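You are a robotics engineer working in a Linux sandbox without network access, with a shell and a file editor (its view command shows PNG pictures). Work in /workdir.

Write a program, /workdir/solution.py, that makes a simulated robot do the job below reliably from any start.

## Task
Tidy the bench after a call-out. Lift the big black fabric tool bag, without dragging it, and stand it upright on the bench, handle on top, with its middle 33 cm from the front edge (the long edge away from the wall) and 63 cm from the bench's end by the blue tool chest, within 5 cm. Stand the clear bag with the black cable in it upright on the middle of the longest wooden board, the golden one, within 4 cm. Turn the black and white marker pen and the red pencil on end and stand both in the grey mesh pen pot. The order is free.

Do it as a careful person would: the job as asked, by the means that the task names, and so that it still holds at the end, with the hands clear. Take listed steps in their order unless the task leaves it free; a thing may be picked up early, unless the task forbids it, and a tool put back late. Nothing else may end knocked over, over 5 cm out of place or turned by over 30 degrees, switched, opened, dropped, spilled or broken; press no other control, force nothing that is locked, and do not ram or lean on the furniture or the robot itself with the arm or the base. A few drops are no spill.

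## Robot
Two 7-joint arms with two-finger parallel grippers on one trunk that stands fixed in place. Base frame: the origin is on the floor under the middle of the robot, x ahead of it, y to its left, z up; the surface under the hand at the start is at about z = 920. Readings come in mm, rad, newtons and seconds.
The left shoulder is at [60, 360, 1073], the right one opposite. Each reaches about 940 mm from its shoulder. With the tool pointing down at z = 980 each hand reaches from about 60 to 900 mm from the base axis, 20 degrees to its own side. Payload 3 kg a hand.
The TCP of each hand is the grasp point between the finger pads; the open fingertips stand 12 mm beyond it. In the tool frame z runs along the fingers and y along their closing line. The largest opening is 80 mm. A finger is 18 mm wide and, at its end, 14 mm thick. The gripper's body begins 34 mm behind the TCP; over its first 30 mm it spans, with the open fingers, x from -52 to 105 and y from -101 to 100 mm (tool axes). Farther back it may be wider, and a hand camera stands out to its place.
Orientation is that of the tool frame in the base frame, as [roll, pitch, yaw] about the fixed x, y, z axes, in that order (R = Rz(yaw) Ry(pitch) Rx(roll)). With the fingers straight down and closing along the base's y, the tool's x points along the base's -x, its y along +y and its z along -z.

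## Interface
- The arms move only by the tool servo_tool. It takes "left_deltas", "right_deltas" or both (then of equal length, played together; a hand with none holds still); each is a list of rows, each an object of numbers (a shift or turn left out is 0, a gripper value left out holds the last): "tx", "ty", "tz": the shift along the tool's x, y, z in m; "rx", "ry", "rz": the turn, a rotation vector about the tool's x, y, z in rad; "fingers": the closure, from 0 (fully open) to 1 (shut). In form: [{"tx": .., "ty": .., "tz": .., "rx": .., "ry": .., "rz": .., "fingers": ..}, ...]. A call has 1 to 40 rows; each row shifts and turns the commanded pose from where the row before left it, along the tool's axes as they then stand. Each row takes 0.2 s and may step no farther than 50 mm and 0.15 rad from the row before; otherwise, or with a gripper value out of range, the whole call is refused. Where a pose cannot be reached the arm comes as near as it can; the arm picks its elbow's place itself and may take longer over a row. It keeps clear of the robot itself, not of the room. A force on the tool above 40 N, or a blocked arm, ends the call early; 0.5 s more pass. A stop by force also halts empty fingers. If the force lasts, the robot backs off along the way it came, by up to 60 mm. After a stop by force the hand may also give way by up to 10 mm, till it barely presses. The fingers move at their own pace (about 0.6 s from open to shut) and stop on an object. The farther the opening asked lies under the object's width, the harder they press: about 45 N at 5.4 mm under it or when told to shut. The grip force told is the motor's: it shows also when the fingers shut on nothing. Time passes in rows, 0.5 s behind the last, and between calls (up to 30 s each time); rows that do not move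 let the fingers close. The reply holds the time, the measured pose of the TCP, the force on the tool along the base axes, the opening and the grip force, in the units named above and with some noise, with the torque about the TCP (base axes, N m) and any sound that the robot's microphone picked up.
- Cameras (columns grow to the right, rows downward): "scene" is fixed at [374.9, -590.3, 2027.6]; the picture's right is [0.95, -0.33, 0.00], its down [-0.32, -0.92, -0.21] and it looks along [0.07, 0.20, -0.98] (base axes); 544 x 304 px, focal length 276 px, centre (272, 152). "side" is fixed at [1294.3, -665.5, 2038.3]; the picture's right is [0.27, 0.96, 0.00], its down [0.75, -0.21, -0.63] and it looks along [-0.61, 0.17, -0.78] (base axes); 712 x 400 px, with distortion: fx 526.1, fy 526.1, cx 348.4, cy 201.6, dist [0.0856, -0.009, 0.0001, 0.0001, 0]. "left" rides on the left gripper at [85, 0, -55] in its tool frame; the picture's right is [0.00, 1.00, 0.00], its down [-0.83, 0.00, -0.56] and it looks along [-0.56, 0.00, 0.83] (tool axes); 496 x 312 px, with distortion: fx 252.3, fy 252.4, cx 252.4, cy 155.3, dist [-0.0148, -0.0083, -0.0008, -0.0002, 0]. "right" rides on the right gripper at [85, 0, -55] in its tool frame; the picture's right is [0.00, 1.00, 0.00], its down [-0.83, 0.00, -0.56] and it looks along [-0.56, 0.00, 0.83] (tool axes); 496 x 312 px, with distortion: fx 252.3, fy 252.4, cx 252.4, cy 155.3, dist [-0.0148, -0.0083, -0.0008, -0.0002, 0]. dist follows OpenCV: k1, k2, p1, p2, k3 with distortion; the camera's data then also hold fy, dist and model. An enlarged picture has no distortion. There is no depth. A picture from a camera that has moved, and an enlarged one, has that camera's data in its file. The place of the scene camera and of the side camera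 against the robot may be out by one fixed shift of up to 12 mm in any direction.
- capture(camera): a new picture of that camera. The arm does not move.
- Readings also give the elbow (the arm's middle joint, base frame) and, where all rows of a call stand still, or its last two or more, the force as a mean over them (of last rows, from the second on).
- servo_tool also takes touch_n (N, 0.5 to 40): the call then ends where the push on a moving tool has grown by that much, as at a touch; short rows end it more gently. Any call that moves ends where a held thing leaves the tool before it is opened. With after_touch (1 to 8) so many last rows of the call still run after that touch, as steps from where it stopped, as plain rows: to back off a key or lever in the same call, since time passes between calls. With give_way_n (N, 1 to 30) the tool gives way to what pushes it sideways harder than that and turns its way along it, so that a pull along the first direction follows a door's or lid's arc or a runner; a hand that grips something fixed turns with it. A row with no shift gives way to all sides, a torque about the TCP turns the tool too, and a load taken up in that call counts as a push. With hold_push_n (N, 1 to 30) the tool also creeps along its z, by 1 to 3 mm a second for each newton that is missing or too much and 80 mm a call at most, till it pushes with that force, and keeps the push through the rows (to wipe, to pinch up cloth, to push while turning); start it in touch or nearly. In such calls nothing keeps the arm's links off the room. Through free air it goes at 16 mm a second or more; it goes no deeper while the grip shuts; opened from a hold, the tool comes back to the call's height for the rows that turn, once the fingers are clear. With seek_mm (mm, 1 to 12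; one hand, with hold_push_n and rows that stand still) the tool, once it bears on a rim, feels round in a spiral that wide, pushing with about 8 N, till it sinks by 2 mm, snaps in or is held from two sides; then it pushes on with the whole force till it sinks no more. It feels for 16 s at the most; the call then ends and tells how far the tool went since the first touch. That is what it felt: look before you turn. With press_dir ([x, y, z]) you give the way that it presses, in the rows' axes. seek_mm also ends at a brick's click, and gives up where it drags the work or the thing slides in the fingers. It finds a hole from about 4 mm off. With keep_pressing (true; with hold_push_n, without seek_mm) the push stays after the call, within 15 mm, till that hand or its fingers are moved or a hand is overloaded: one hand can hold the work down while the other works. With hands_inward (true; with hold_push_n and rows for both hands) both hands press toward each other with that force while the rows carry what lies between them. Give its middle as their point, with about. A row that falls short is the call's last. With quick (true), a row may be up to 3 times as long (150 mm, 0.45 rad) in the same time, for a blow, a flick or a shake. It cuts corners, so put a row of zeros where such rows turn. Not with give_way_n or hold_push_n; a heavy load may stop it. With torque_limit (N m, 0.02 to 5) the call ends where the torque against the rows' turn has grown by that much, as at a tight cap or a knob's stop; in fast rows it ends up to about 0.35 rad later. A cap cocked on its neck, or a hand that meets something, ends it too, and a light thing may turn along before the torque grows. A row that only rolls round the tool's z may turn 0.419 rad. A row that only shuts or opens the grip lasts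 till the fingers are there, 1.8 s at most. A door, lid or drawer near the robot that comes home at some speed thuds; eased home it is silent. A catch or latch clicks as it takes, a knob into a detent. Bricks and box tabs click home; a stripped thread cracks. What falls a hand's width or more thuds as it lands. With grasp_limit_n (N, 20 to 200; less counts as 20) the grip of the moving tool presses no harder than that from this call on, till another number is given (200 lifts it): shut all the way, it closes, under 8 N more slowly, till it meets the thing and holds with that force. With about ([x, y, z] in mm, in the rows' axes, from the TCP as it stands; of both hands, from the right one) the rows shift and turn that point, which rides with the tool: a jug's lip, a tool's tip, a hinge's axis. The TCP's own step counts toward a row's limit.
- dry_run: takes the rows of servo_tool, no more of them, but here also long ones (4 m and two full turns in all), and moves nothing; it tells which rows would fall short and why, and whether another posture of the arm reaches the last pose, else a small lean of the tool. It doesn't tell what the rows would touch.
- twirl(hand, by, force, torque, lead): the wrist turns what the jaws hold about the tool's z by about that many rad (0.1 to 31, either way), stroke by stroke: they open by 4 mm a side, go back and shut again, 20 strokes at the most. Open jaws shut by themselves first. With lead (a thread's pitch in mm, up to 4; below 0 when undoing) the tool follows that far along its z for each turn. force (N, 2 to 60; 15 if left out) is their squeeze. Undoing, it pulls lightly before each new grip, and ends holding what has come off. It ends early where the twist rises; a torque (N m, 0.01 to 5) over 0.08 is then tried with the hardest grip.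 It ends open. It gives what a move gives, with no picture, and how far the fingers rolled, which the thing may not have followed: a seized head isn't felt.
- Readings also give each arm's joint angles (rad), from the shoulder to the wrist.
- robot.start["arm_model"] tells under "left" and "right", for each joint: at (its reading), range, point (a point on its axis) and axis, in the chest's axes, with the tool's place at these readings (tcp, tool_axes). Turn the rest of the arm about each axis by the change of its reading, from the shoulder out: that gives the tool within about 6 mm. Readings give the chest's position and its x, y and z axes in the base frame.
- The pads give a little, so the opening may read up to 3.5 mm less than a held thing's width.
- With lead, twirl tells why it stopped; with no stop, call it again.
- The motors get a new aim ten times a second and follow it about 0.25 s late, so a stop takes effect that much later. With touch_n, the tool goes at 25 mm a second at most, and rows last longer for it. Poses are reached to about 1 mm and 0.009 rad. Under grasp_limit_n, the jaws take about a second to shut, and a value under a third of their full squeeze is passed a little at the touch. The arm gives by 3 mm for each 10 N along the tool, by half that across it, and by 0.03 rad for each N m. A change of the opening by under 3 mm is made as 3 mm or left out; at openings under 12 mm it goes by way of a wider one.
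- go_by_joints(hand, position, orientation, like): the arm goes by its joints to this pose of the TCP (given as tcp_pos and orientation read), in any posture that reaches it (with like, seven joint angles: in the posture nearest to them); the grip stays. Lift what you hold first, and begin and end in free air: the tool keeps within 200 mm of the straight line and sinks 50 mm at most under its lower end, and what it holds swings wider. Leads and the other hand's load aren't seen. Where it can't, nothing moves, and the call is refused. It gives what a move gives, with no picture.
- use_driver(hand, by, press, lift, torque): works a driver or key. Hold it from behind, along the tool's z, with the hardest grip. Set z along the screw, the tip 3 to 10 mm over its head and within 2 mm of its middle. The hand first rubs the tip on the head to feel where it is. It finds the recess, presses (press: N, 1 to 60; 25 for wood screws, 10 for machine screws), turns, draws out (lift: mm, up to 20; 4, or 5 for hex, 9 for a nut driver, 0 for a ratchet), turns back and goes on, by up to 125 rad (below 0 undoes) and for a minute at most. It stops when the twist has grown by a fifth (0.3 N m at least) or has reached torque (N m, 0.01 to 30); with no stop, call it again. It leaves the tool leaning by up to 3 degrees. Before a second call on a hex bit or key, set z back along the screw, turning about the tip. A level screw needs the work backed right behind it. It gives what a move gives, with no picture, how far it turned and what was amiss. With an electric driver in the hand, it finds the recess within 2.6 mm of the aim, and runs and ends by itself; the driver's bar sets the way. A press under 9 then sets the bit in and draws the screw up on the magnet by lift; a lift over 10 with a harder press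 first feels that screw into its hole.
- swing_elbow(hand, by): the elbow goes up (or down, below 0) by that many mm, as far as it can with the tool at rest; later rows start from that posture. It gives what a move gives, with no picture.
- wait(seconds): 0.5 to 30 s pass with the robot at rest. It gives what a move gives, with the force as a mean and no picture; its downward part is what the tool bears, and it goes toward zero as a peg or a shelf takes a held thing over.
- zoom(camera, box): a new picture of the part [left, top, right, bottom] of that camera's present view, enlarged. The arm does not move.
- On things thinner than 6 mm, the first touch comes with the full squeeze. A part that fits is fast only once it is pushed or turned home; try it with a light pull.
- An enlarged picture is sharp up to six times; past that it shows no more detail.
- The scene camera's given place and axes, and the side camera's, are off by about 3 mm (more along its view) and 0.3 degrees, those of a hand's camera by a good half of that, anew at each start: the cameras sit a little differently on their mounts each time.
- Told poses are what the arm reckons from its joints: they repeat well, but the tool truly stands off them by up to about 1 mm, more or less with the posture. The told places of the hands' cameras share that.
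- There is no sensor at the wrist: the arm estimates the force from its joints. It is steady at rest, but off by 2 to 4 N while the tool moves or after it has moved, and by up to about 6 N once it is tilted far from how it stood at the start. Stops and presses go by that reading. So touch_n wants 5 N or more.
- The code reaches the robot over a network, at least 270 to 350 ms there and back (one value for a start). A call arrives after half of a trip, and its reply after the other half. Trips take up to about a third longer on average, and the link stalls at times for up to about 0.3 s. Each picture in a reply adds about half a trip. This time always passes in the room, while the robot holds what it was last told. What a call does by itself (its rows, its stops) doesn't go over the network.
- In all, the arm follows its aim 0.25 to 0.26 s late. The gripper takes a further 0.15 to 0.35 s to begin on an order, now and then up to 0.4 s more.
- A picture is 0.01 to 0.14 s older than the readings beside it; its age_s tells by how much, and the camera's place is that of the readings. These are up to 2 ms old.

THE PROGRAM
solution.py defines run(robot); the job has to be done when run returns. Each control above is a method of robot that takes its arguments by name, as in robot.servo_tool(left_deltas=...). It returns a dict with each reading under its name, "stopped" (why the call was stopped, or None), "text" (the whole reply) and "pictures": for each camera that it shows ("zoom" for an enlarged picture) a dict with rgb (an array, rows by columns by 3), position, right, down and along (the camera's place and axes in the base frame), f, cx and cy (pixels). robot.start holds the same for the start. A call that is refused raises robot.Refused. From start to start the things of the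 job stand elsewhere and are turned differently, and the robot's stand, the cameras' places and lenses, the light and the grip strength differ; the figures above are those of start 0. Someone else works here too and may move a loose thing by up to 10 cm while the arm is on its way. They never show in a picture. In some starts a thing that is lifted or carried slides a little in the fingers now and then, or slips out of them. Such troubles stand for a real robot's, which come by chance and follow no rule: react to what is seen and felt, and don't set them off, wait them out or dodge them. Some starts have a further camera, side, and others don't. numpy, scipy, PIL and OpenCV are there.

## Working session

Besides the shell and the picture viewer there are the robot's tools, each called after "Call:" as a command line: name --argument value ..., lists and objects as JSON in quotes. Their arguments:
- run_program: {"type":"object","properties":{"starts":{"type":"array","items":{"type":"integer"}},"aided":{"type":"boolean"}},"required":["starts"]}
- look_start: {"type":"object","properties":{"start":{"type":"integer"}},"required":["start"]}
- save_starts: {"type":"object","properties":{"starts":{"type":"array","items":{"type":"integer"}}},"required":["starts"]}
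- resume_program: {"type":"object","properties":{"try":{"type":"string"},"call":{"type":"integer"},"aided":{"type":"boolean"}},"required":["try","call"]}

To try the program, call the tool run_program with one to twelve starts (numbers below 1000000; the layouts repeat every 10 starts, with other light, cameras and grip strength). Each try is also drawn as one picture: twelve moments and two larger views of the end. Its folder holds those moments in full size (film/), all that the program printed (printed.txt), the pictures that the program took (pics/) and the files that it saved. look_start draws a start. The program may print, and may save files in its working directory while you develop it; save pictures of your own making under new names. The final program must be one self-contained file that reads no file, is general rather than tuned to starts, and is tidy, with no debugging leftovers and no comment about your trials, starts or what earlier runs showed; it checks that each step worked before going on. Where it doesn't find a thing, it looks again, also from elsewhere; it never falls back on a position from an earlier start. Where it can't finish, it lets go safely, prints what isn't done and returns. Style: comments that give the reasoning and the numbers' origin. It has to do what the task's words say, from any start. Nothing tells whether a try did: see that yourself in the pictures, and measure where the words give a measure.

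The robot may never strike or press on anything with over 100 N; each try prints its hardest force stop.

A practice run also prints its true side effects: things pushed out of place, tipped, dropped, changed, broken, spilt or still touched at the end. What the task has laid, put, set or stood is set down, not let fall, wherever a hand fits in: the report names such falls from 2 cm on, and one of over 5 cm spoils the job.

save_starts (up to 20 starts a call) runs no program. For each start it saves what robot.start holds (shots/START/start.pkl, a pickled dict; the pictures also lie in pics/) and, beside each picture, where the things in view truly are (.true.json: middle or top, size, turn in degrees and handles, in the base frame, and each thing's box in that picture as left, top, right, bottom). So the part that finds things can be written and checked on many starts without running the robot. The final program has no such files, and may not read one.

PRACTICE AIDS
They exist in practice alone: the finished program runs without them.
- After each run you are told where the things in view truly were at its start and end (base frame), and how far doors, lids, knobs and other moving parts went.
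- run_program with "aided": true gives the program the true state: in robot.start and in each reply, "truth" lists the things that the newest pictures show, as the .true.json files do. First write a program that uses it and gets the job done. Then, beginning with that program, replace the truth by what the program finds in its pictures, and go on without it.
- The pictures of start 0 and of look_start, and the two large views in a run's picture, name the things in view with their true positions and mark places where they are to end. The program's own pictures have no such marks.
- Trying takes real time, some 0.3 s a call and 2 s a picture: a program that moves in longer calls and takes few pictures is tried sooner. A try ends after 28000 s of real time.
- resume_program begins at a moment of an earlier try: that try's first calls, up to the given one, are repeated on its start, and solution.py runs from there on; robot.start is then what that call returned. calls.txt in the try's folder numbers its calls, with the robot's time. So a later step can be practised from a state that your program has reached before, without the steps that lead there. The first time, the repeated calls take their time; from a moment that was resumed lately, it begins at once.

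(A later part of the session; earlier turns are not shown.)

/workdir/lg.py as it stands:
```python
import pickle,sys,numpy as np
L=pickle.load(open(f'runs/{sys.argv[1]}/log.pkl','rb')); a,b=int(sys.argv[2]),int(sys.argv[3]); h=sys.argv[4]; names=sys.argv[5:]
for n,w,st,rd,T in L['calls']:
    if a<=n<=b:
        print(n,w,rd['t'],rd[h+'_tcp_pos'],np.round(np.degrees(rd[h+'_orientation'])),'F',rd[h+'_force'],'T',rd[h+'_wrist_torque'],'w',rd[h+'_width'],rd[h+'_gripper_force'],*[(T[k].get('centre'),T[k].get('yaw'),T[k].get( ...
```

Call:
run_program --starts '[3,4,6,7,9,14,21,22,25,28,30,33]' --aided true

```text
start 3: the program ran to its end; ended at 654 s after 286 calls; force stops 0; side effects: none; picture: runs/017_start3/film.png
truly, at the start (base frame, mm): packed tool bag middle [633.0, 507.0, 1042.0], turned 179.0 degrees; bench wing top top [820.0, 680.0, 920.0], turned -90.0 degrees; bagged cable middle [700.0, 294.0, 1020.0], turned 179.0 degrees; oak sign board middle [890.0, 370.0, 929.0], turned -90.0 degrees; marker pen middle [379.0, 126.0, 929.0], turned -143.0 degrees; pen pot middle [503.0, 193.0, 969.0], turned -90.0 degrees; pencil middle [365.0, 440.0, 924.0], turned 67.0 degrees
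truly, at the end (base frame, mm): packed tool bag middle [650.0, 668.0, 1042.0], turned -180.0 degrees; bench wing top top [820.0, 680.0, 920.0], turned -90.0 degrees; bagged cable middle [896.0, 374.0, 1038.0], turned 180.0 degrees; oak sign board middle [890.0, 370.0, 929.0], turned -90.0 degrees; marker pen middle [494.0, 206.0, 989.0], turned 130.0 degrees; pen pot middle [503.0, 193.0, 969.0], turned -90.0 degrees; pencil middle [484.0, 197.0, 996.0], turned -49.0 degrees
truly, parts that move: spray bottle trigger turns from 0 (shut) to 20 (open) degrees: -0 at the start, -0 to -0 on the way, -0 at the end
Trouble: it has slipped out of the fingers
Trouble: the marker is no longer where it was seen
All is done.
END bag off 19 tilt 0 | pouch off 7 tilt 0 [938.0, 1138.0] | marker off 16 tilt 68 z [923.0, 1056.0] | pencil off 19 tilt 59 z [922.0, 1070.0] | calls 286 pics 71 t 654.1 real 1136

start 4: the program ran to its end; ended at 684 s after 297 calls; force stops 0; side effects: none; picture: runs/017_start4/film.png
truly, at the start (base frame, mm): packed tool bag middle [626.0, 311.0, 1042.0], turned -86.0 degrees; bench wing top top [820.0, 480.0, 920.0], turned -90.0 degrees; bagged cable middle [549.0, -110.0, 1020.0], turned -3.0 degrees; oak sign board middle [806.0, 55.0, 929.0], turned -6.0 degrees; marker pen middle [386.0, -67.0, 929.0], turned -78.0 degrees; pen pot middle [456.0, 67.0, 969.0], turned -107.0 degrees; pencil middle [390.0, 238.0, 924.0], turned -124.0 degrees
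truly, at the end (base frame, mm): packed tool bag middle [647.0, 466.0, 1042.0], turned -89.0 degrees; bench wing top top [820.0, 480.0, 920.0], turned -90.0 degrees; bagged cable middle [806.0, 57.0, 1038.0], turned -3.0 degrees; oak sign board middle [806.0, 55.0, 929.0], turned -6.0 degrees; marker pen middle [473.0, 71.0, 990.0], turned -4.0 degrees; pen pot middle [456.0, 67.0, 969.0], turned -107.0 degrees; pencil middle [471.0, 59.0, 995.0], turned 177.0 degrees
truly, parts that move: spray bottle trigger turns from 0 (shut) to 20 (open) degrees: -0 at the start, -0 to -0 on the way, -0 at the end
Trouble: the marker is no longer where it was seen
Trouble: it has slipped out of the fingers
All is done.
END bag off 23 tilt 0 | pouch off 2 tilt 0 [938.0, 1138.0] | marker off 17 tilt 71 z [923.0, 1058.0] | pencil off 17 tilt 55 z [923.0, 1068.0] | calls 297 pics 77 t 684.2 real 1158

start 6: the program ran to its end; ended at 637 s after 264 calls; force stops 0; side effects: none; picture: runs/017_start6/film.png
truly, at the start (base frame, mm): packed tool bag middle [502.0, 156.0, 1042.0], turned -94.0 degrees; bench wing top top [720.0, 380.0, 920.0], turned -90.0 degrees; bagged cable middle [597.0, -109.0, 1020.0], turned -104.0 degrees; oak sign board middle [834.0, 100.0, 929.0], turned -84.0 degrees; marker pen middle [283.0, -219.0, 929.0], turned -22.0 degrees; pen pot middle [358.0, -103.0, 969.0], turned 146.0 degrees; pencil middle [307.0, 189.0, 924.0], turned 70.0 degrees; spare collet middle [710.0, -180.0, 929.0], turned -90.0 degrees
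truly, at the end (base frame, mm): packed tool bag middle [548.0, 368.0, 1042.0], turned -90.0 degrees; bench wing top top [720.0, 380.0, 920.0], turned -90.0 degrees; bagged cable middle [837.0, 102.0, 1038.0], turned -43.0 degrees; oak sign board middle [834.0, 100.0, 929.0], turned -85.0 degrees; marker pen middle [370.0, -115.0, 990.0], turned -44.0 degrees; pen pot middle [358.0, -103.0, 969.0], turned 146.0 degrees; pencil middle [377.0, -104.0, 996.0], turned 141.0 degrees
truly, parts that move: spray bottle trigger turns from 0 (shut) to 20 (open) degrees: -0 at the start, -0 to -0 on the way, -0 at the end
Trouble: the marker is no longer where it was seen
All is done.
END bag off 21 tilt 0 | pouch off 4 tilt 0 [938.0, 1138.0] | marker off 17 tilt 71 z [923.0, 1058.0] | pencil off 19 tilt 63 z [922.0, 1071.0] | calls 264 pics 66 t 637.1 real 1169

start 7: the program ran to its end; ended at 610 s after 262 calls; force stops 0; side effects: none; picture: runs/017_start7/film.png
truly, at the start (base frame, mm): packed tool bag middle [513.0, -290.0, 1042.0], turned -86.0 degrees; bench wing top top [670.0, -70.0, 920.0], turned -90.0 degrees; bagged cable middle [570.0, -584.0, 1020.0], turned -161.0 degrees; oak sign board middle [740.0, -380.0, 929.0], turned -90.0 degrees; marker pen middle [234.0, -655.0, 929.0], turned 7.0 degrees; pen pot middle [224.0, -559.0, 969.0], turned 155.0 degrees; pencil middle [308.0, -414.0, 924.0], turned -121.0 degrees; sponge middle [525.0, 165.0, 936.0]; bench brush middle [635.0, 190.0, 959.0], turned -88.0 degrees
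truly, at the end (base frame, mm): packed tool bag middle [489.0, -85.0, 1042.0], turned -90.0 degrees; bench wing top top [670.0, -70.0, 920.0], turned -90.0 degrees; bagged cable middle [741.0, -379.0, 1038.0], turned -161.0 degrees; oak sign board middle [740.0, -380.0, 929.0], turned -90.0 degrees; marker pen middle [220.0, -544.0, 990.0], turned 110.0 degrees; pen pot middle [224.0, -559.0, 969.0], turned 155.0 degrees; pencil middle [230.0, -542.0, 996.0], turned -77.0 degrees
truly, parts that move: spray bottle trigger turns from 0 (shut) to 20 (open) degrees: -0 at the start, -0 to -0 on the way, -0 at the end
Trouble: no way to handle the pencil was found
All is done.
END bag off 30 tilt 0 | pouch off 1 tilt 0 [938.0, 1138.0] | marker off 16 tilt 71 z [923.0, 1058.0] | pencil off 18 tilt 80 z [922.0, 1069.0] | calls 262 pics 73 t 609.9 real 1120

start 9: the program ran to its end; ended at 2098 s after 972 calls; force stops 0; side effects: cable bag tipped; cable bag was dropped, not set down; bagged cable was let fall 6 cm into its place; picture: runs/017_start9/film.png
truly, at the start (base frame, mm): packed tool bag middle [508.0, 127.0, 1042.0], turned 87.0 degrees; bench wing top top [720.0, 280.0, 920.0], turned -90.0 degrees; bagged cable middle [607.0, -282.0, 1020.0], turned 119.0 degrees; oak sign board middle [778.0, -40.0, 929.0], turned -101.0 degrees; marker pen middle [275.0, -254.0, 929.0], turned 134.0 degrees; pen pot middle [414.0, -148.0, 969.0], turned 116.0 degrees; pencil middle [276.0, -6.0, 924.0], turned -58.0 degrees; spare collet middle [710.0, -280.0, 929.0], turned -90.0 degrees; maple plaque middle [790.0, 280.0, 929.0], turned -90.0 degrees
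truly, at the end (base frame, mm): packed tool bag middle [552.0, 261.0, 1042.0], turned 90.0 degrees; bench wing top top [720.0, 280.0, 920.0], turned -90.0 degrees; bagged cable middle [461.0, -360.0, 962.0], turned 126.0 degrees; oak sign board middle [778.0, -40.0, 929.0], turned -101.0 degrees; marker pen middle [275.0, -254.0, 929.0], turned 134.0 degrees; pen pot middle [414.0, -148.0, 969.0], turned 116.0 degrees; pencil middle [416.0, -133.0, 995.0], turned -93.0 degrees
truly, parts that move: letter c key slides from 0 (shut) to 2 (open) mm: -0 at the start, -0 to -0 on the way, -0 at the end
Trouble: it has slipped out of the fingers
Trouble: the pouch is not to be seen
Trouble: no way to handle the marker was found
Trouble: the pouch is not to be seen
Trouble: the pouch is not to be seen
Trouble: the left arm fell short by 30 mm
Trouble: the left arm fell short by 37 mm
Trouble: the left arm fell short by 33 mm
Trouble: the left arm fell short by 38 mm
Trouble: the pouch is not to be seen
Trouble: the pouch is not to be seen
Trouble: the left arm fell short by 28 mm
Trouble: the left arm fell short by 23 mm
Trouble: the left arm fell short by 40 mm
Trouble: the left arm fell short by 22 mm
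Trouble: the pouch is not to be seen
Not done: pouch, marker
END bag off 23 tilt 0 | pouch off 450 tilt 90 [920.0, 1004.0] | marker off 175 tilt 0 z [920.0, 938.0] | pencil off 15 tilt 56 z [922.0, 1067.0] | calls 936 pics 286 t 2097.3 real 2509

start 14: the program ran to its end; ended at 661 s after 289 calls; force stops 0; side effects: none; picture: runs/017_start14/film.png
truly, at the start (base frame, mm): packed tool bag middle [626.0, 311.0, 1042.0], turned -86.0 degrees; bench wing top top [820.0, 480.0, 920.0], turned -90.0 degrees; bagged cable middle [549.0, -110.0, 1020.0], turned -3.0 degrees; oak sign board middle [806.0, 55.0, 929.0], turned -6.0 degrees; marker pen middle [386.0, -67.0, 929.0], turned -78.0 degrees; pen pot middle [456.0, 67.0, 969.0], turned -107.0 degrees; pencil middle [390.0, 238.0, 924.0], turned -124.0 degrees
truly, at the end (base frame, mm): packed tool bag middle [647.0, 463.0, 1042.0], turned -90.0 degrees; bench wing top top [820.0, 480.0, 920.0], turned -90.0 degrees; bagged cable middle [803.0, 52.0, 1038.0], turned -4.0 degrees; oak sign board middle [806.0, 55.0, 929.0], turned -6.0 degrees; marker pen middle [470.0, 71.0, 989.0], turned 4.0 degrees; pen pot middle [456.0, 67.0, 969.0], turned -107.0 degrees; pencil middle [441.0, 73.0, 996.0], turned 141.0 degrees
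truly, parts that move: spray bottle trigger turns from 0 (shut) to 20 (open) degrees: -0 at the start, -0 to -0 on the way, -0 at the end
Trouble: it has slipped out of the fingers
All is done.
END bag off 25 tilt 0 | pouch off 4 tilt 0 [938.0, 1138.0] | marker off 15 tilt 67 z [923.0, 1055.0] | pencil off 16 tilt 95 z [923.0, 1069.0] | calls 289 pics 73 t 660.5 real 1166

start 21: the program ran to its end; ended at 704 s after 314 calls; force stops 0; side effects: none; picture: runs/017_start21/film.png
truly, at the start (base frame, mm): packed tool bag middle [496.0, 348.0, 1042.0], turned -93.0 degrees; bench wing top top [720.0, 480.0, 920.0], turned -90.0 degrees; bagged cable middle [621.0, 71.0, 1020.0], turned -178.0 degrees; oak sign board middle [790.0, 170.0, 929.0], turned -90.0 degrees; marker pen middle [405.0, -65.0, 929.0], turned -10.0 degrees; pen pot middle [443.0, 98.0, 969.0], turned -4.0 degrees; pencil middle [301.0, 418.0, 924.0], turned 72.0 degrees; spare collet middle [710.0, -80.0, 929.0], turned -90.0 degrees; straight router bit middle [790.0, -75.0, 955.0], turned -90.0 degrees; v groove router bit middle [820.0, -75.0, 953.0], turned -90.0 degrees; cutter block middle [820.0, -75.0, 934.0], turned 0.0 degrees; ball nose router bit middle [850.0, -75.0, 952.0], turned -90.0 degrees
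truly, at the end (base frame, mm): packed tool bag middle [547.0, 465.0, 1042.0], turned -90.0 degrees; bench wing top top [720.0, 480.0, 920.0], turned -90.0 degrees; bagged cable middle [790.0, 171.0, 1038.0], turned -179.0 degrees; oak sign board middle [790.0, 170.0, 929.0], turned -90.0 degrees; marker pen middle [458.0, 102.0, 990.0], turned 17.0 degrees; pen pot middle [443.0, 98.0, 969.0], turned -4.0 degrees; pencil middle [463.0, 121.0, 1008.0], turned 179.0 degrees
truly, parts that move: spray bottle trigger turns from 0 (shut) to 20 (open) degrees: -0 at the start, -0 to -0 on the way, -0 at the end
Trouble: it has slipped out of the fingers
Trouble: no way to handle the pencil was found
Trouble: it has slipped out of the fingers
All is done.
END bag off 23 tilt 0 | pouch off 1 tilt 0 [938.0, 1138.0] | marker off 16 tilt 69 z [923.0, 1056.0] | pencil off 30 tilt 78 z [923.0, 1092.0] | calls 314 pics 84 t 703.7 real 1181

start 22: the program ran to its end; ended at 551 s after 233 calls; force stops 0; side effects: none; picture: runs/017_start22/film.png
truly, at the start (base frame, mm): packed tool bag middle [489.0, 489.0, 1042.0], turned -45.0 degrees; bench wing top top [523.0, 778.0, 920.0], turned -45.0 degrees; bagged cable middle [615.0, 311.0, 1020.0], turned -82.0 degrees; oak sign board middle [792.0, 608.0, 929.0], turned -45.0 degrees; marker pen middle [526.0, 173.0, 929.0], turned -61.0 degrees; pen pot middle [694.0, 157.0, 969.0], turned 106.0 degrees; pencil middle [394.0, 294.0, 924.0], turned -82.0 degrees
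truly, at the end (base frame, mm): packed tool bag middle [407.0, 647.0, 1042.0], turned -44.0 degrees; bench wing top top [523.0, 778.0, 920.0], turned -45.0 degrees; bagged cable middle [791.0, 609.0, 1038.0], turned -2.0 degrees; oak sign board middle [792.0, 608.0, 929.0], turned -45.0 degrees; marker pen middle [712.0, 162.0, 990.0], turned -154.0 degrees; pen pot middle [694.0, 157.0, 969.0], turned 106.0 degrees; pencil middle [706.0, 171.0, 997.0], turned 24.0 degrees
truly, parts that move: spray bottle trigger turns from 0 (shut) to 20 (open) degrees: -0 at the start, -0 to -0 on the way, -0 at the end
All is done.
END bag off 22 tilt 0 | pouch off 1 tilt 0 [938.0, 1138.0] | marker off 19 tilt 72 z [923.0, 1057.0] | pencil off 18 tilt 79 z [923.0, 1070.0] | calls 233 pics 61 t 550.9 real 1033

start 25: the program ran to its end; ended at 584 s after 244 calls; force stops 0; side effects: none; picture: runs/017_start25/film.png
truly, at the start (base frame, mm): packed tool bag middle [541.0, 50.0, 1042.0], turned -90.0 degrees; bench wing top top [770.0, 230.0, 920.0], turned -90.0 degrees; bagged cable middle [631.0, -308.0, 1020.0], turned 2.0 degrees; oak sign board middle [840.0, -80.0, 929.0], turned -90.0 degrees; marker pen middle [358.0, -84.0, 929.0], turned 67.0 degrees; pen pot middle [526.0, -169.0, 969.0], turned 142.0 degrees; pencil middle [371.0, 242.0, 924.0], turned 179.0 degrees; spare collet middle [760.0, -330.0, 929.0], turned -90.0 degrees; straight router bit middle [840.0, -325.0, 955.0], turned -90.0 degrees; v groove router bit middle [870.0, -325.0, 953.0], turned -90.0 degrees; bench brush middle [735.0, 490.0, 959.0], turned -88.0 degrees; sponge middle [625.0, 465.0, 936.0]; cutter block middle [870.0, -325.0, 934.0], turned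 0.0 degrees; ball nose router bit middle [900.0, -325.0, 952.0], turned -90.0 degrees
truly, at the end (base frame, mm): packed tool bag middle [599.0, 215.0, 1042.0], turned -89.0 degrees; bench wing top top [770.0, 230.0, 920.0], turned -90.0 degrees; bagged cable middle [840.0, -78.0, 1038.0], turned 22.0 degrees; oak sign board middle [840.0, -80.0, 929.0], turned -90.0 degrees; marker pen middle [528.0, -171.0, 992.0], turned 56.0 degrees; pen pot middle [526.0, -169.0, 969.0], turned 142.0 degrees; pencil middle [545.0, -166.0, 997.0], turned -26.0 degrees
truly, parts that move: spray bottle trigger turns from 0 (shut) to 20 (open) degrees: -0 at the start, -0 to -0 on the way, -0 at the end
All is done.
END bag off 22 tilt 0 | pouch off 2 tilt 0 [938.0, 1138.0] | marker off 3 tilt 90 z [924.0, 1059.0] | pencil off 19 tilt 64 z [923.0, 1071.0] | calls 244 pics 61 t 583.7 real 1032

start 28: the program ran to its end; ended at 616 s after 257 calls; force stops 0; side effects: none; picture: runs/017_start28/film.png
truly, at the start (base frame, mm): packed tool bag middle [647.0, 162.0, 1042.0], turned -94.0 degrees; bench wing top top [820.0, 280.0, 920.0], turned -90.0 degrees; bagged cable middle [595.0, -314.0, 1020.0], turned -129.0 degrees; oak sign board middle [890.0, -30.0, 929.0], turned -90.0 degrees; marker pen middle [406.0, -163.0, 929.0], turned 166.0 degrees; pen pot middle [583.0, -57.0, 969.0], turned 43.0 degrees; pencil middle [390.0, 307.0, 924.0], turned -129.0 degrees; spare collet middle [810.0, -280.0, 929.0], turned -90.0 degrees; straight router bit middle [890.0, -275.0, 955.0], turned -90.0 degrees; v groove router bit middle [920.0, -275.0, 953.0], turned -90.0 degrees
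truly, at the end (base frame, mm): packed tool bag middle [645.0, 265.0, 1042.0], turned -90.0 degrees; bench wing top top [820.0, 280.0, 920.0], turned -90.0 degrees; bagged cable middle [891.0, -31.0, 1038.0], turned -169.0 degrees; oak sign board middle [890.0, -30.0, 929.0], turned -90.0 degrees; marker pen middle [589.0, -72.0, 990.0], turned -54.0 degrees; pen pot middle [583.0, -57.0, 969.0], turned 43.0 degrees; pencil middle [574.0, -42.0, 996.0], turned 148.0 degrees
truly, parts that move: spray bottle trigger turns from 0 (shut) to 20 (open) degrees: -0 at the start, -0 to -0 on the way, -0 at the end
All is done.
END bag off 25 tilt 0 | pouch off 1 tilt 0 [938.0, 1138.0] | marker off 16 tilt 69 z [923.0, 1056.0] | pencil off 17 tilt 62 z [923.0, 1070.0] | calls 257 pics 62 t 615.9 real 1114

start 30: the program ran to its end; ended at 508 s after 216 calls; force stops 0; side effects: none; picture: runs/017_start30/film.png
truly, at the start (base frame, mm): packed tool bag middle [466.0, -315.0, 1042.0], turned -93.0 degrees; bench wing top top [670.0, -170.0, 920.0], turned -90.0 degrees; bagged cable middle [534.0, -598.0, 1020.0], turned -64.0 degrees; oak sign board middle [740.0, -480.0, 929.0], turned -90.0 degrees; marker pen middle [249.0, -724.0, 929.0], turned 84.0 degrees; pen pot middle [493.0, -765.0, 969.0], turned -50.0 degrees; pencil middle [267.0, -497.0, 924.0], turned -64.0 degrees; sponge middle [525.0, 65.0, 936.0]; bench brush middle [635.0, 90.0, 959.0], turned -88.0 degrees
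truly, at the end (base frame, mm): packed tool bag middle [491.0, -183.0, 1042.0], turned -90.0 degrees; bench wing top top [670.0, -170.0, 920.0], turned -90.0 degrees; bagged cable middle [741.0, -480.0, 1038.0], turned -64.0 degrees; oak sign board middle [740.0, -480.0, 929.0], turned -90.0 degrees; marker pen middle [498.0, -779.0, 989.0], turned 120.0 degrees; pen pot middle [493.0, -765.0, 969.0], turned -49.0 degrees; pencil middle [508.0, -776.0, 996.0], turned -63.0 degrees
truly, parts that move: letter c key slides from 0 (shut) to 2 (open) mm: -0 at the start, -0 to -0 on the way, -0 at the end; spray bottle trigger turns from 0 (shut) to 20 (open) degrees: -0 at the start, -0 to -0 on the way, -0 at the end
All is done.
END bag off 27 tilt 0 | pouch off 1 tilt 0 [938.0, 1138.0] | marker off 15 tilt 68 z [923.0, 1055.0] | pencil off 19 tilt 82 z [923.0, 1069.0] | calls 216 pics 61 t 507.4 real 1006

start 33: the program ran to its end; ended at 924 s after 424 calls; force stops 0; side effects: none; picture: runs/017_start33/film.png
truly, at the start (base frame, mm): packed tool bag middle [633.0, 507.0, 1042.0], turned 179.0 degrees; bench wing top top [820.0, 680.0, 920.0], turned -90.0 degrees; bagged cable middle [700.0, 294.0, 1020.0], turned 179.0 degrees; oak sign board middle [890.0, 370.0, 929.0], turned -90.0 degrees; marker pen middle [379.0, 126.0, 929.0], turned -143.0 degrees; pen pot middle [503.0, 193.0, 969.0], turned -90.0 degrees; pencil middle [365.0, 440.0, 924.0], turned 67.0 degrees
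truly, at the end (base frame, mm): packed tool bag middle [649.0, 661.0, 1042.0], turned 179.0 degrees; bench wing top top [820.0, 680.0, 920.0], turned -90.0 degrees; bagged cable middle [909.0, 369.0, 1038.0], turned 174.0 degrees; oak sign board middle [890.0, 370.0, 929.0], turned -90.0 degrees; marker pen middle [499.0, 177.0, 990.0], turned -97.0 degrees; pen pot middle [503.0, 193.0, 969.0], turned -90.0 degrees; pencil middle [507.0, 210.0, 995.0], turned -73.0 degrees
truly, parts that move: spray bottle trigger turns from 0 (shut) to 20 (open) degrees: -0 at the start, -0 to -0 on the way, -0 at the end
Trouble: it has slipped out of the fingers
Trouble: stopped in row 10 (left hand): the force on the tool changed by as much as was asked; the commanded pose now lies on the row's line, as far along as the tool got
Trouble: stopped in row 10 (left hand): the force on the tool changed by as much as was asked; the commanded pose now lies on the row's line, as far along as the tool got
Trouble: stopped in row 10 (left hand): the force on the tool changed by as much as was asked; the commanded pose now lies on the row's line, as far along as the tool got
All is done.
END bag off 25 tilt 0 | pouch off 19 tilt 0 [938.0, 1138.0] | marker off 16 tilt 69 z [923.0, 1057.0] | pencil off 17 tilt 60 z [922.0, 1069.0] | calls 424 pics 116 t 923.3 real 1429
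```

```bash
cd /workdir; grep -vE "examine (bag|board|pot)|examine pouch.*NO|glance|pen_in_pot" runs/017_start9/full.txt | cut -c1-230 | head -60; echo; grep -E "pouch|Trouble" runs/017_start33/full.txt | cut -c1-170
```

```text
  c15 survey
  c18 bench goal error 3
  c37 examine pouch guess[2,-2,3° s0.36] -> ok [3,-2,1° s0.53] n=3
  c49 examine marker guess[3,1,-3° s0.45] -> ok [4,-2,-4° s0.41] n=1
  c51 examine pencil guess[3,0,0° s0.71] -> ok [-0,1,0° s0.72] n=1
  c57 begin bag left  merit 0.97 t=192
  c62 take bag's handle left w=10.9 F=39.2
  c97 begin pouch right  merit 0.82 t=275
  c102 take pouch right w=64.7 F=19.3
  ~ call 103 servo_tool: pouch moved [-33. -18.   4.] to [575.0, -300.0, 1024.0] yaw 119.0->119.0 tilt 21 hand dist 127 t=288.0
  ~ call 104 servo_tool: pouch moved [-114.  -60.  -62.] to [461.0, -360.0, 962.0] yaw 119.0->126.0 tilt 90 hand dist 249 t=288.9
  ! call 104 servo_tool stopped: stopped in row 1 (right hand): the held thing left the tool; the commanded pose is now the measured one
Trouble: it has slipped out of the fingers
  c141 survey
  c194 sweep
Trouble: the pouch is not to be seen
  ! refused go_by_joints it found no way there; nothing moved {'hand': 'left', 'position': [243.9281775939403, -213.40175123579309, 1085.9920124582504], 'like': [1.0886916053691658, -0.04201674271719703, 0.1695701968762197, 2.2709
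  ! refused go_by_joints it found no way there; nothing moved {'hand': 'left', 'position': [243.9281775939403, -213.40175123579309, 1085.9920124582504], 'like': [1.0886916053691658, -0.04201674271719703, 0.1695701968762197, 2.2709
  ! refused go_by_joints it found no way there; nothing moved {'hand': 'left', 'position': [243.9281775939403, -213.40175123579309, 1085.9920124582504], 'like': [1.0886916053691658, -0.04201674271719703, 0.1695701968762197, 2.2709
  c232 dry run: NO left hand would fall short: row 1, 2, 3, 4, 5 (row 1: the arm would meet the other arm; short by 6.0 mm and 0.017 rad; no clear posture reaches the last pose from here; it does with the tool turned by
  ! refused go_by_joints it found no way there; nothing moved {'hand': 'left', 'position': [243.928177594119, -213.40175123574488, 1085.8492424045912], 'like': [0.8087505715994685, -0.04738643030725015, 0.40508091218214864, 2.2973
  ! refused go_by_joints it found no way there; nothing moved {'hand': 'left', 'position': [247.65540522076537, -213.08093256400798, 1091.1452938697407], 'like': [0.9968752857997343, -0.05169321515362507, 0.23904045609107433, 2.28
  ! refused go_by_joints it found no way there; nothing moved {'hand': 'left', 'position': [247.37674640525552, -211.81517995532897, 1091.8067905682356], 'like': [1.0909376428998672, -0.05384660757681253, 0.15602022804553717, 2.27
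  ! refused go_by_joints it found no way there; nothing moved {'hand': 'left', 'position': [247.65540522076537, -213.08093256400798, 1091.1452938697407], 'like': [0.9968752857997343, -0.05169321515362507, 0.23904045609107433, 2.28
  ! refused go_by_joints it found no way there; nothing moved {'hand': 'left', 'position': [243.928177594119, -213.40175123574488, 1085.8492424045912], 'like': [0.8087505715994685, -0.04738643030725015, 0.40508091218214864, 2.2973
  ! refused go_by_joints it found no way there; nothing moved {'hand': 'left', 'position': [243.928177594119, -213.40175123574488, 1085.8492424045912], 'like': [0.8087505715994685, -0.04738643030725015, 0.40508091218214864, 2.2973
  c237 dry run: NO left hand would fall short: row 1, 2, 3, 4, 5 (row 1: the arm would meet the other arm; short by 7.0 mm and 0.017 rad; no clear posture reaches the last pose from here; it does with the tool turned by
Trouble: no way to handle the marker was found
  c246 begin pencil right 35.0 merit 0.97 t=604
  c252 take pencil right w=5.3 F=38.7
  c256 begin pencil right  merit 0.98 t=628
  ~ call 263 servo_tool: pencil moved [  3.   5. -14.] to [416.0, -133.0, 995.0] yaw -92.0->-93.0 tilt 56 hand dist 72 t=645.3
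  c303 survey
  c359 sweep
Trouble: the pouch is not to be seen
  c394 examine marker guess[4,-2,-4° s0.41] -> ok [4,-1,-3° s0.49] n=1
  c413 survey
  c464 sweep
Trouble: the pouch is not to be seen
  ! refused go_by_joints it found no way there; nothing moved {'hand': 'left', 'position': [241.91829789154258, -215.7619477263853, 1085.9920124576993], 'like': [0.6501174537622033, -0.04377159717707312, 0.6150990649541431, 2.2608
  ! refused go_by_joints it found no way there; nothing moved {'hand': 'left', 'position': [241.91829789154258, -215.7619477263853, 1085.9920124576993], 'like': [0.6501174537622033, -0.04377159717707312, 0.6150990649541431, 2.2608
  ! refused go_by_joints it found no way there; nothing moved {'hand': 'left', 'position': [241.91829789154258, -215.7619477263853, 1085.9920124576993], 'like': [0.6501174537622033, -0.04377159717707312, 0.6150990649541431, 2.2608
Trouble: the left arm fell short by 30 mm
  c511 examine marker guess[4,-1,-3° s0.49] -> ok [2,0,-4° s0.42] n=1
  ! refused go_by_joints it found no way there; nothing moved {'hand': 'left', 'position': [243.6655582273404, -217.62069005292426, 1085.992012442031], 'like': [0.28111217550359535, -0.05628736351728064, 0.9778105569155643, 2.2628
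  ! refused go_by_joints it found no way there; nothing moved {'hand': 'left', 'position': [243.6655582273404, -217.62069005292426, 1085.992012442031], 'like': [0.28111217550359535, -0.05628736351728064, 0.9778105569155643, 2.2628
  ! refused go_by_joints it found no way there; nothing moved {'hand': 'left', 'position': [243.6655582273404, -217.62069005292426, 1085.992012442031], 'like': [0.28111217550359535, -0.05628736351728064, 0.9778105569155643, 2.2628
Trouble: the left arm fell short by 37 mm
  c522 examine marker guess[2,0,-4° s0.42] -> ok [1,-2,-2° s0.52] n=1
  ! refused go_by_joints it found no way there; nothing moved {'hand': 'left', 'position': [244.66203074067914, -217.48828878784616, 1085.9920124567054], 'like': [0.4913076494412477, -0.039921381862240334, 0.7708403351454511, 2.25
  ! refused go_by_joints it found no way there; nothing moved {'hand': 'left', 'position': [244.66203074067914, -217.48828878784616, 1085.9920124567054], 'like': [0.4913076494412477, -0.039921381862240334, 0.7708403351454511, 2.25
  ! refused go_by_joints it found no way there; nothing moved {'hand': 'left', 'position': [256.04637691949904, -235.3645608968459, 1106.0903147001713], 'like': [0.49165382472062386, 0.019539309068879834, 0.7894201675727256, 2.127
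  ! refused go_by_joints it found no way there; nothing moved {'hand': 'left', 'position': [244.66203074067914, -217.48828878784616, 1085.9920124567054], 'like': [0.4913076494412477, -0.039921381862240334, 0.7708403351454511, 2.25
Trouble: the left arm fell short by 33 mm
  c533 examine marker guess[1,-2,-2° s0.52] -> ok [0,0,-4° s0.42] n=1
  ! refused go_by_joints it found no way there; nothing moved {'hand': 'left', 'position': [244.40455578807985, -218.34155393224194, 1085.9920124448704], 'like': [0.28759194813612166, -0.05020285413627636, 0.9716696176934912, 2.25
  ! refused go_by_joints it found no way there; nothing moved {'hand': 'left', 'position': [244.40455578807985, -218.34155393224194, 1085.9920124448704], 'like': [0.28759194813612166, -0.05020285413627636, 0.9716696176934912, 2.25
  ! refused go_by_joints it found no way there; nothing moved {'hand': 'left', 'position': [257.9364953261901, -230.5022921021449, 1111.8533520925196], 'like': [0.31129597406806087, -0.01660142706813818, 0.9543348088467456, 2.1521
  ! refused go_by_joints it found no way there; nothing moved {'hand': 'left', 'position': [244.40455578807985, -218.34155393224194, 1085.9920124448704], 'like': [0.28759194813612166, -0.05020285413627636, 0.9716696176934912, 2.25
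Trouble: the left arm fell short by 38 mm

  c37 examine pouch guess[-0,-3,1° s0.46] -> ok [-1,-2,-1° s0.51] n=3
  c99 begin pouch left  merit 0.82 t=273
  c100 glance pouch [-3,-3,-1° s0.50]
  c102 glance pouch [-4,-4,2° s0.53]
  c104 take pouch left w=65.3 F=17.1
  ~ call 107 servo_tool: pouch moved [  7.  11. -22.] to [755.0, 325.0, 1028.0] yaw 179.0->-173.0 tilt 11 hand dist 124 t=290.4
Trouble: it has slipped out of the fingers
  c125 examine pouch guess[-39,-3,-9° s1.00] -> NO [1,-0,171° s0.29] n=0
  c136 examine pouch guess[-39,-3,-9° s1.00] -> NO [5,-3,-4° s0.28] n=0
  c163 examine pouch guess[-9,0,-3° s0.31] -> ok [3,1,163° s0.31] n=3
  c167 begin pouch left  merit 0.85 t=406
  c168 glance pouch [3,1,159° s0.27]
  c170 glance pouch [-0,4,158° s0.23]
Trouble: stopped in row 10 (left hand): the force on the tool changed by as much as was asked; the commanded pose now lies on the row's line, as far along as the tool got
  c188 examine pouch guess[4,-2,165° s1.00] -> ok [3,2,165° s0.32] n=3
  c192 begin pouch left  merit 0.85 t=457
  c193 glance pouch [0,3,151° s0.28]
  c195 glance pouch [-1,3,160° s0.27]
Trouble: stopped in row 10 (left hand): the force on the tool changed by as much as was asked; the commanded pose now lies on the row's line, as far along as the tool got
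  c213 examine pouch guess[5,-1,167° s1.00] -> ok [4,1,165° s0.32] n=3
  c217 begin pouch left  merit 0.85 t=508
  c218 glance pouch [1,2,160° s0.26]
  c220 glance pouch [-1,3,162° s0.26]
Trouble: stopped in row 10 (left hand): the force on the tool changed by as much as was asked; the commanded pose now lies on the row's line, as far along as the tool got
  c238 examine pouch guess[5,-0,165° s1.00] -> ok [3,0,165° s0.32] n=3
  c344 examine pouch guess[3,0,165° s0.32] -> ok [4,1,165° s0.32] n=3
  c358 begin pouch left  merit 0.85 t=799
  c359 glance pouch [3,1,161° s0.28]
  c361 glance pouch [-5,3,160° s0.29]
  c363 take pouch left w=71.7 F=17.1
  ~ call 371 servo_tool: pouch moved [13.  1. -8.] to [909.0, 369.0, 1038.0] yaw 174.0->174.0 tilt 0 hand dist 98 t=823.5
  c391 examine pouch guess[20,3,174° s1.00] -> ok [2,-1,-0° s0.52] n=3
  c412 examine pouch guess[2,-1,-0° s0.52] -> ok [2,-1,-1° s0.48] n=2
```

```bash
cd /workdir; python lg.py 017_start9 99 106 right pouch | cut -c1-220; python lg.py 017_start33 102 110 left pouch | cut -c1-220;  python lg.py 017_start33 168 172 left pouch | cut -c1-220; python lg.py 017_start33 361 372 left pouch | cut -c1-220; python lv.py 017_start9 4 372 0.9 98-135; cp v/a.png v/b.png; python lv.py 017_start33 4 372 0.9 100-125 168-170; python - <<'EOF'
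import cv2,numpy as np
a,b=cv2.imread('/workdir/v/b.png'),cv2.imread('/workdir/v/a.png'); cv2.imwrite('/workdir/v/a.png',np.vstack([a[:234*2],b[:234*2]]))
EOF
```

```text
99 servo_tool 280.0 [601.6, -266.8, 1148.2] [180.  25. 120.] F [-1.7, 0.6, 1.7] T [-0.19, -0.15, -0.11] w 79.9 0.1 ([607.0, -282.0, 1020.0], 119.0, 0, [920.0, 1120.0]) 
100 capture right 280.0 [601.6, -266.8, 1148.2] [180.  25. 120.] F [-1.7, 0.6, 1.7] T [-0.19, -0.15, -0.11] w 79.9 0.1 ([607.0, -282.0, 1020.0], 119.0, 0, [920.0, 1120.0]) 
101 servo_tool 284.6 [608.5, -281.3, 1113.3] [180.  25. 120.] F [-2.0, 0.2, -0.1] T [0.0, -0.07, 0.22] w 79.9 0.0 ([607.0, -282.0, 1020.0], 119.0, 0, [920.0, 1120.0]) 
102 servo_tool 286.5 [608.4, -281.2, 1113.7] [180.  25. 120.] F [-2.3, -0.3, 0.0] T [-0.02, -0.16, 0.16] w 64.7 19.3 ([608.0, -282.0, 1020.0], 119.0, 0, [920.0, 1120.0]) 
103 servo_tool 288.0 [609.8, -281.0, 1144.2] [-180.   25.  120.] F [-2.0, -0.8, -0.8] T [0.1, -0.28, 0.12] w 65.0 0.2 ([575.0, -300.0, 1024.0], 119.0, 21, [916.0, 1133.0]) 
104 servo_tool 288.9 [610.7, -279.0, 1143.4] [-180.   25.  120.] F [-2.1, -0.3, -1.1] T [0.12, -0.4, -0.02] w 49.8 0.1 ([461.0, -360.0, 962.0], 126.0, 90, [920.0, 1004.0]) STOP
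105 servo_tool 290.4 [610.6, -279.1, 1143.3] [-180.   25.  120.] F [-1.8, -1.2, -1.1] T [0.13, -0.36, -0.06] w 79.9 0.0 ([461.0, -360.0, 962.0], 126.0, 90, [920.0, 1004.0]) 
106 servo_tool 292.7 [603.4, -266.1, 1175.0] [-180.   25.  120.] F [-0.3, 2.3, 0.0] T [-0.02, 0.07, -0.13] w 79.9 0.0 ([461.0, -360.0, 962.0], 126.0, 90, [920.0, 1004.0]) 
102 capture left 278.0 [688.6, 296.0, 1149.0] [180.  25. 178.] F [-1.5, -1.0, 0.3] T [0.01, -0.03, -0.03] w 80.0 0.0 ([700.0, 294.0, 1020.0], 179.0, 0, [920.0, 1120.0]) 
103 servo_tool 282.7 [703.4, 295.5, 1113.0] [180.  25. 178.] F [-0.9, -1.5, -0.2] T [0.14, -0.12, -0.02] w 80.0 0.1 ([700.0, 294.0, 1020.0], 179.0, 0, [920.0, 1120.0]) 
104 servo_tool 284.5 [703.6, 295.8, 1113.6] [180.  25. 178.] F [-0.9, -1.4, -0.4] T [0.07, -0.13, 0.03] w 65.3 17.1 ([700.0, 295.0, 1020.0], 179.0, 0, [920.0, 1120.0]) 
105 servo_tool 286.2 [704.9, 295.4, 1143.6] [-180.   25.  178.] F [-0.8, -0.9, -3.4] T [0.08, -0.22, -0.19] w 65.3 17.0 ([701.0, 294.0, 1050.0], 179.0, 0, [949.0, 1150.0]) 
106 servo_tool 288.3 [751.9, 315.1, 1143.6] [-180.   25.  178.] F [-1.3, -2.3, -3.1] T [0.09, -0.43, -0.05] w 65.3 17.2 ([748.0, 314.0, 1050.0], 179.0, 0, [949.0, 1150.0]) 
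107 servo_tool 290.4 [795.9, 331.5, 1144.7] [180.  25. 178.] F [-1.7, -1.0, -0.6] T [0.11, -0.34, -0.06] w 52.1 0.0 ([755.0, 325.0, 1028.0], -173.0, 11, [920.0, 1136.0]) STOP
108 servo_tool 292.0 [795.6, 331.4, 1144.7] [180.  25. 178.] F [-2.1, -0.8, -0.5] T [0.05, -0.39, -0.17] w 80.0 0.0 ([755.0, 325.0, 1028.0], -173.0, 11, [920.0, 1136.0]) 
109 servo_tool 294.5 [780.7, 332.6, 1176.4] [180.  25. 178.] F [-0.5, -0.8, -0.2] T [0.07, -0.18, -0.05] w 80.0 0.2 ([755.0, 325.0, 1028.0], -173.0, 11, [920.0, 1136.0]) 
110 servo_tool 296.3 [757.9, 332.6, 1226.0] [180.  25. 178.] F [-1.5, -1.3, -1.1] T [0.05, -0.31, -0.03] w 80.0 0.0 ([755.0, 325.0, 1028.0], -173.0, 11, [920.0, 1136.0]) 
168 capture left 405.8 [707.2, 330.7, 1204.9] [-180.   11.  170.] F [-2.0, -0.5, 0.0] T [-0.03, -0.39, 0.12] w 80.0 0.0 ([755.0, 325.0, 1028.0], -173.0, 11, [920.0, 1136.0]) 
169 servo_tool 411.0 [739.2, 326.1, 1148.1] [180.  25. 170.] F [-1.1, -1.8, -0.9] T [0.1, -0.14, -0.21] w 80.0 0.0 ([755.0, 325.0, 1028.0], -173.0, 11, [920.0, 1136.0]) 
170 capture left 411.0 [739.2, 326.1, 1148.1] [180.  25. 170.] F [-1.1, -1.8, -0.9] T [0.1, -0.14, -0.21] w 80.0 0.0 ([755.0, 325.0, 1028.0], -173.0, 11, [920.0, 1136.0]) 
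171 servo_tool 415.9 [753.8, 322.9, 1116.3] [180.  25. 170.] F [-0.8, -0.7, -0.1] T [-0.11, -0.13, 0.01] w 80.0 0.0 ([755.0, 323.0, 1028.0], -175.0, 11, [920.0, 1136.0]) STOP
172 servo_tool 417.0 [753.8, 323.0, 1116.4] [-180.   25.  170.] F [-1.2, -0.9, -0.2] T [0.06, -0.38, 0.02] w 80.0 0.0 ([755.0, 323.0, 1028.0], -175.0, 11, [920.0, 1136.0]) 
361 capture left 803.5 [738.5, 321.7, 1148.7] [-180.   25.  168.] F [-0.6, -0.5, 0.5] T [0.06, -0.24, -0.1] w 80.0 0.2 ([755.0, 320.0, 1028.0], -177.0, 11, [920.0, 1136.0]) 
362 servo_tool 807.7 [754.0, 318.9, 1114.1] [180.  25. 169.] F [-0.5, 0.0, 0.1] T [-0.02, -0.3, 0.0] w 80.0 0.0 ([755.0, 319.0, 1028.0], -178.0, 11, [920.0, 1136.0]) 
363 servo_tool 809.2 [754.7, 318.4, 1114.8] [180.  25. 169.] F [-1.0, -0.4, 0.7] T [0.06, -0.21, -0.09] w 71.7 17.1 ([757.0, 317.0, 1028.0], 177.0, 11, [920.0, 1136.0]) 
364 servo_tool 811.2 [754.2, 318.3, 1142.4] [180.  25. 168.] F [-0.4, -0.6, -2.8] T [0.04, -0.03, -0.14] w 69.5 18.6 ([757.0, 318.0, 1054.0], 174.0, 11, [946.0, 1163.0]) 
365 servo_tool 812.9 [788.7, 331.6, 1146.7] [180.  25. 168.] F [-1.3, -0.9, -2.8] T [-0.11, -0.3, -0.25] w 69.5 18.1 ([791.0, 331.0, 1058.0], 174.0, 11, [950.0, 1167.0]) 
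366 servo_tool 814.5 [823.7, 344.5, 1148.2] [180.  25. 169.] F [0.0, -1.5, -2.4] T [0.06, -0.15, -0.1] w 69.5 18.6 ([826.0, 344.0, 1060.0], 175.0, 10, [951.0, 1168.0]) 
367 servo_tool 816.2 [857.9, 355.8, 1146.9] [180.  25. 168.] F [-1.3, -1.8, -2.7] T [0.12, -0.3, -0.09] w 69.5 17.8 ([861.0, 356.0, 1059.0], 174.0, 11, [950.0, 1167.0]) 
368 servo_tool 818.0 [892.3, 369.5, 1146.6] [180.  25. 168.] F [-1.3, -0.8, -3.2] T [0.02, -0.26, -0.1] w 69.4 17.6 ([895.0, 369.0, 1058.0], 174.0, 11, [950.0, 1167.0]) 
369 capture left 818.0 [892.3, 369.5, 1146.6] [180.  25. 168.] F [-1.3, -0.8, -3.2] T [0.02, -0.26, -0.1] w 69.4 17.6 ([895.0, 369.0, 1058.0], 174.0, 11, [950.0, 1167.0]) 
370 servo_tool 822.1 [893.2, 369.1, 1134.1] [-180.   25.  168.] F [-1.6, -0.7, -1.4] T [0.01, -0.17, -0.14] w 69.4 18.5 ([896.0, 368.0, 1046.0], 174.0, 11, [938.0, 1154.0]) STOP
371 servo_tool 823.5 [893.3, 369.1, 1134.4] [-180.   25.  168.] F [-1.0, -0.4, 0.1] T [0.11, -0.23, -0.16] w 80.0 0.0 ([909.0, 369.0, 1038.0], 174.0, 0, [938.0, 1138.0]) 
372 servo_tool 826.0 [878.2, 372.4, 1166.2] [-180.   25.  168.] F [-0.5, -1.1, -1.0] T [0.04, -0.21, -0.11] w 80.0 0.1 ([909.0, 369.0, 1038.0], 174.0, 0, [938.0, 1138.0]) 
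```

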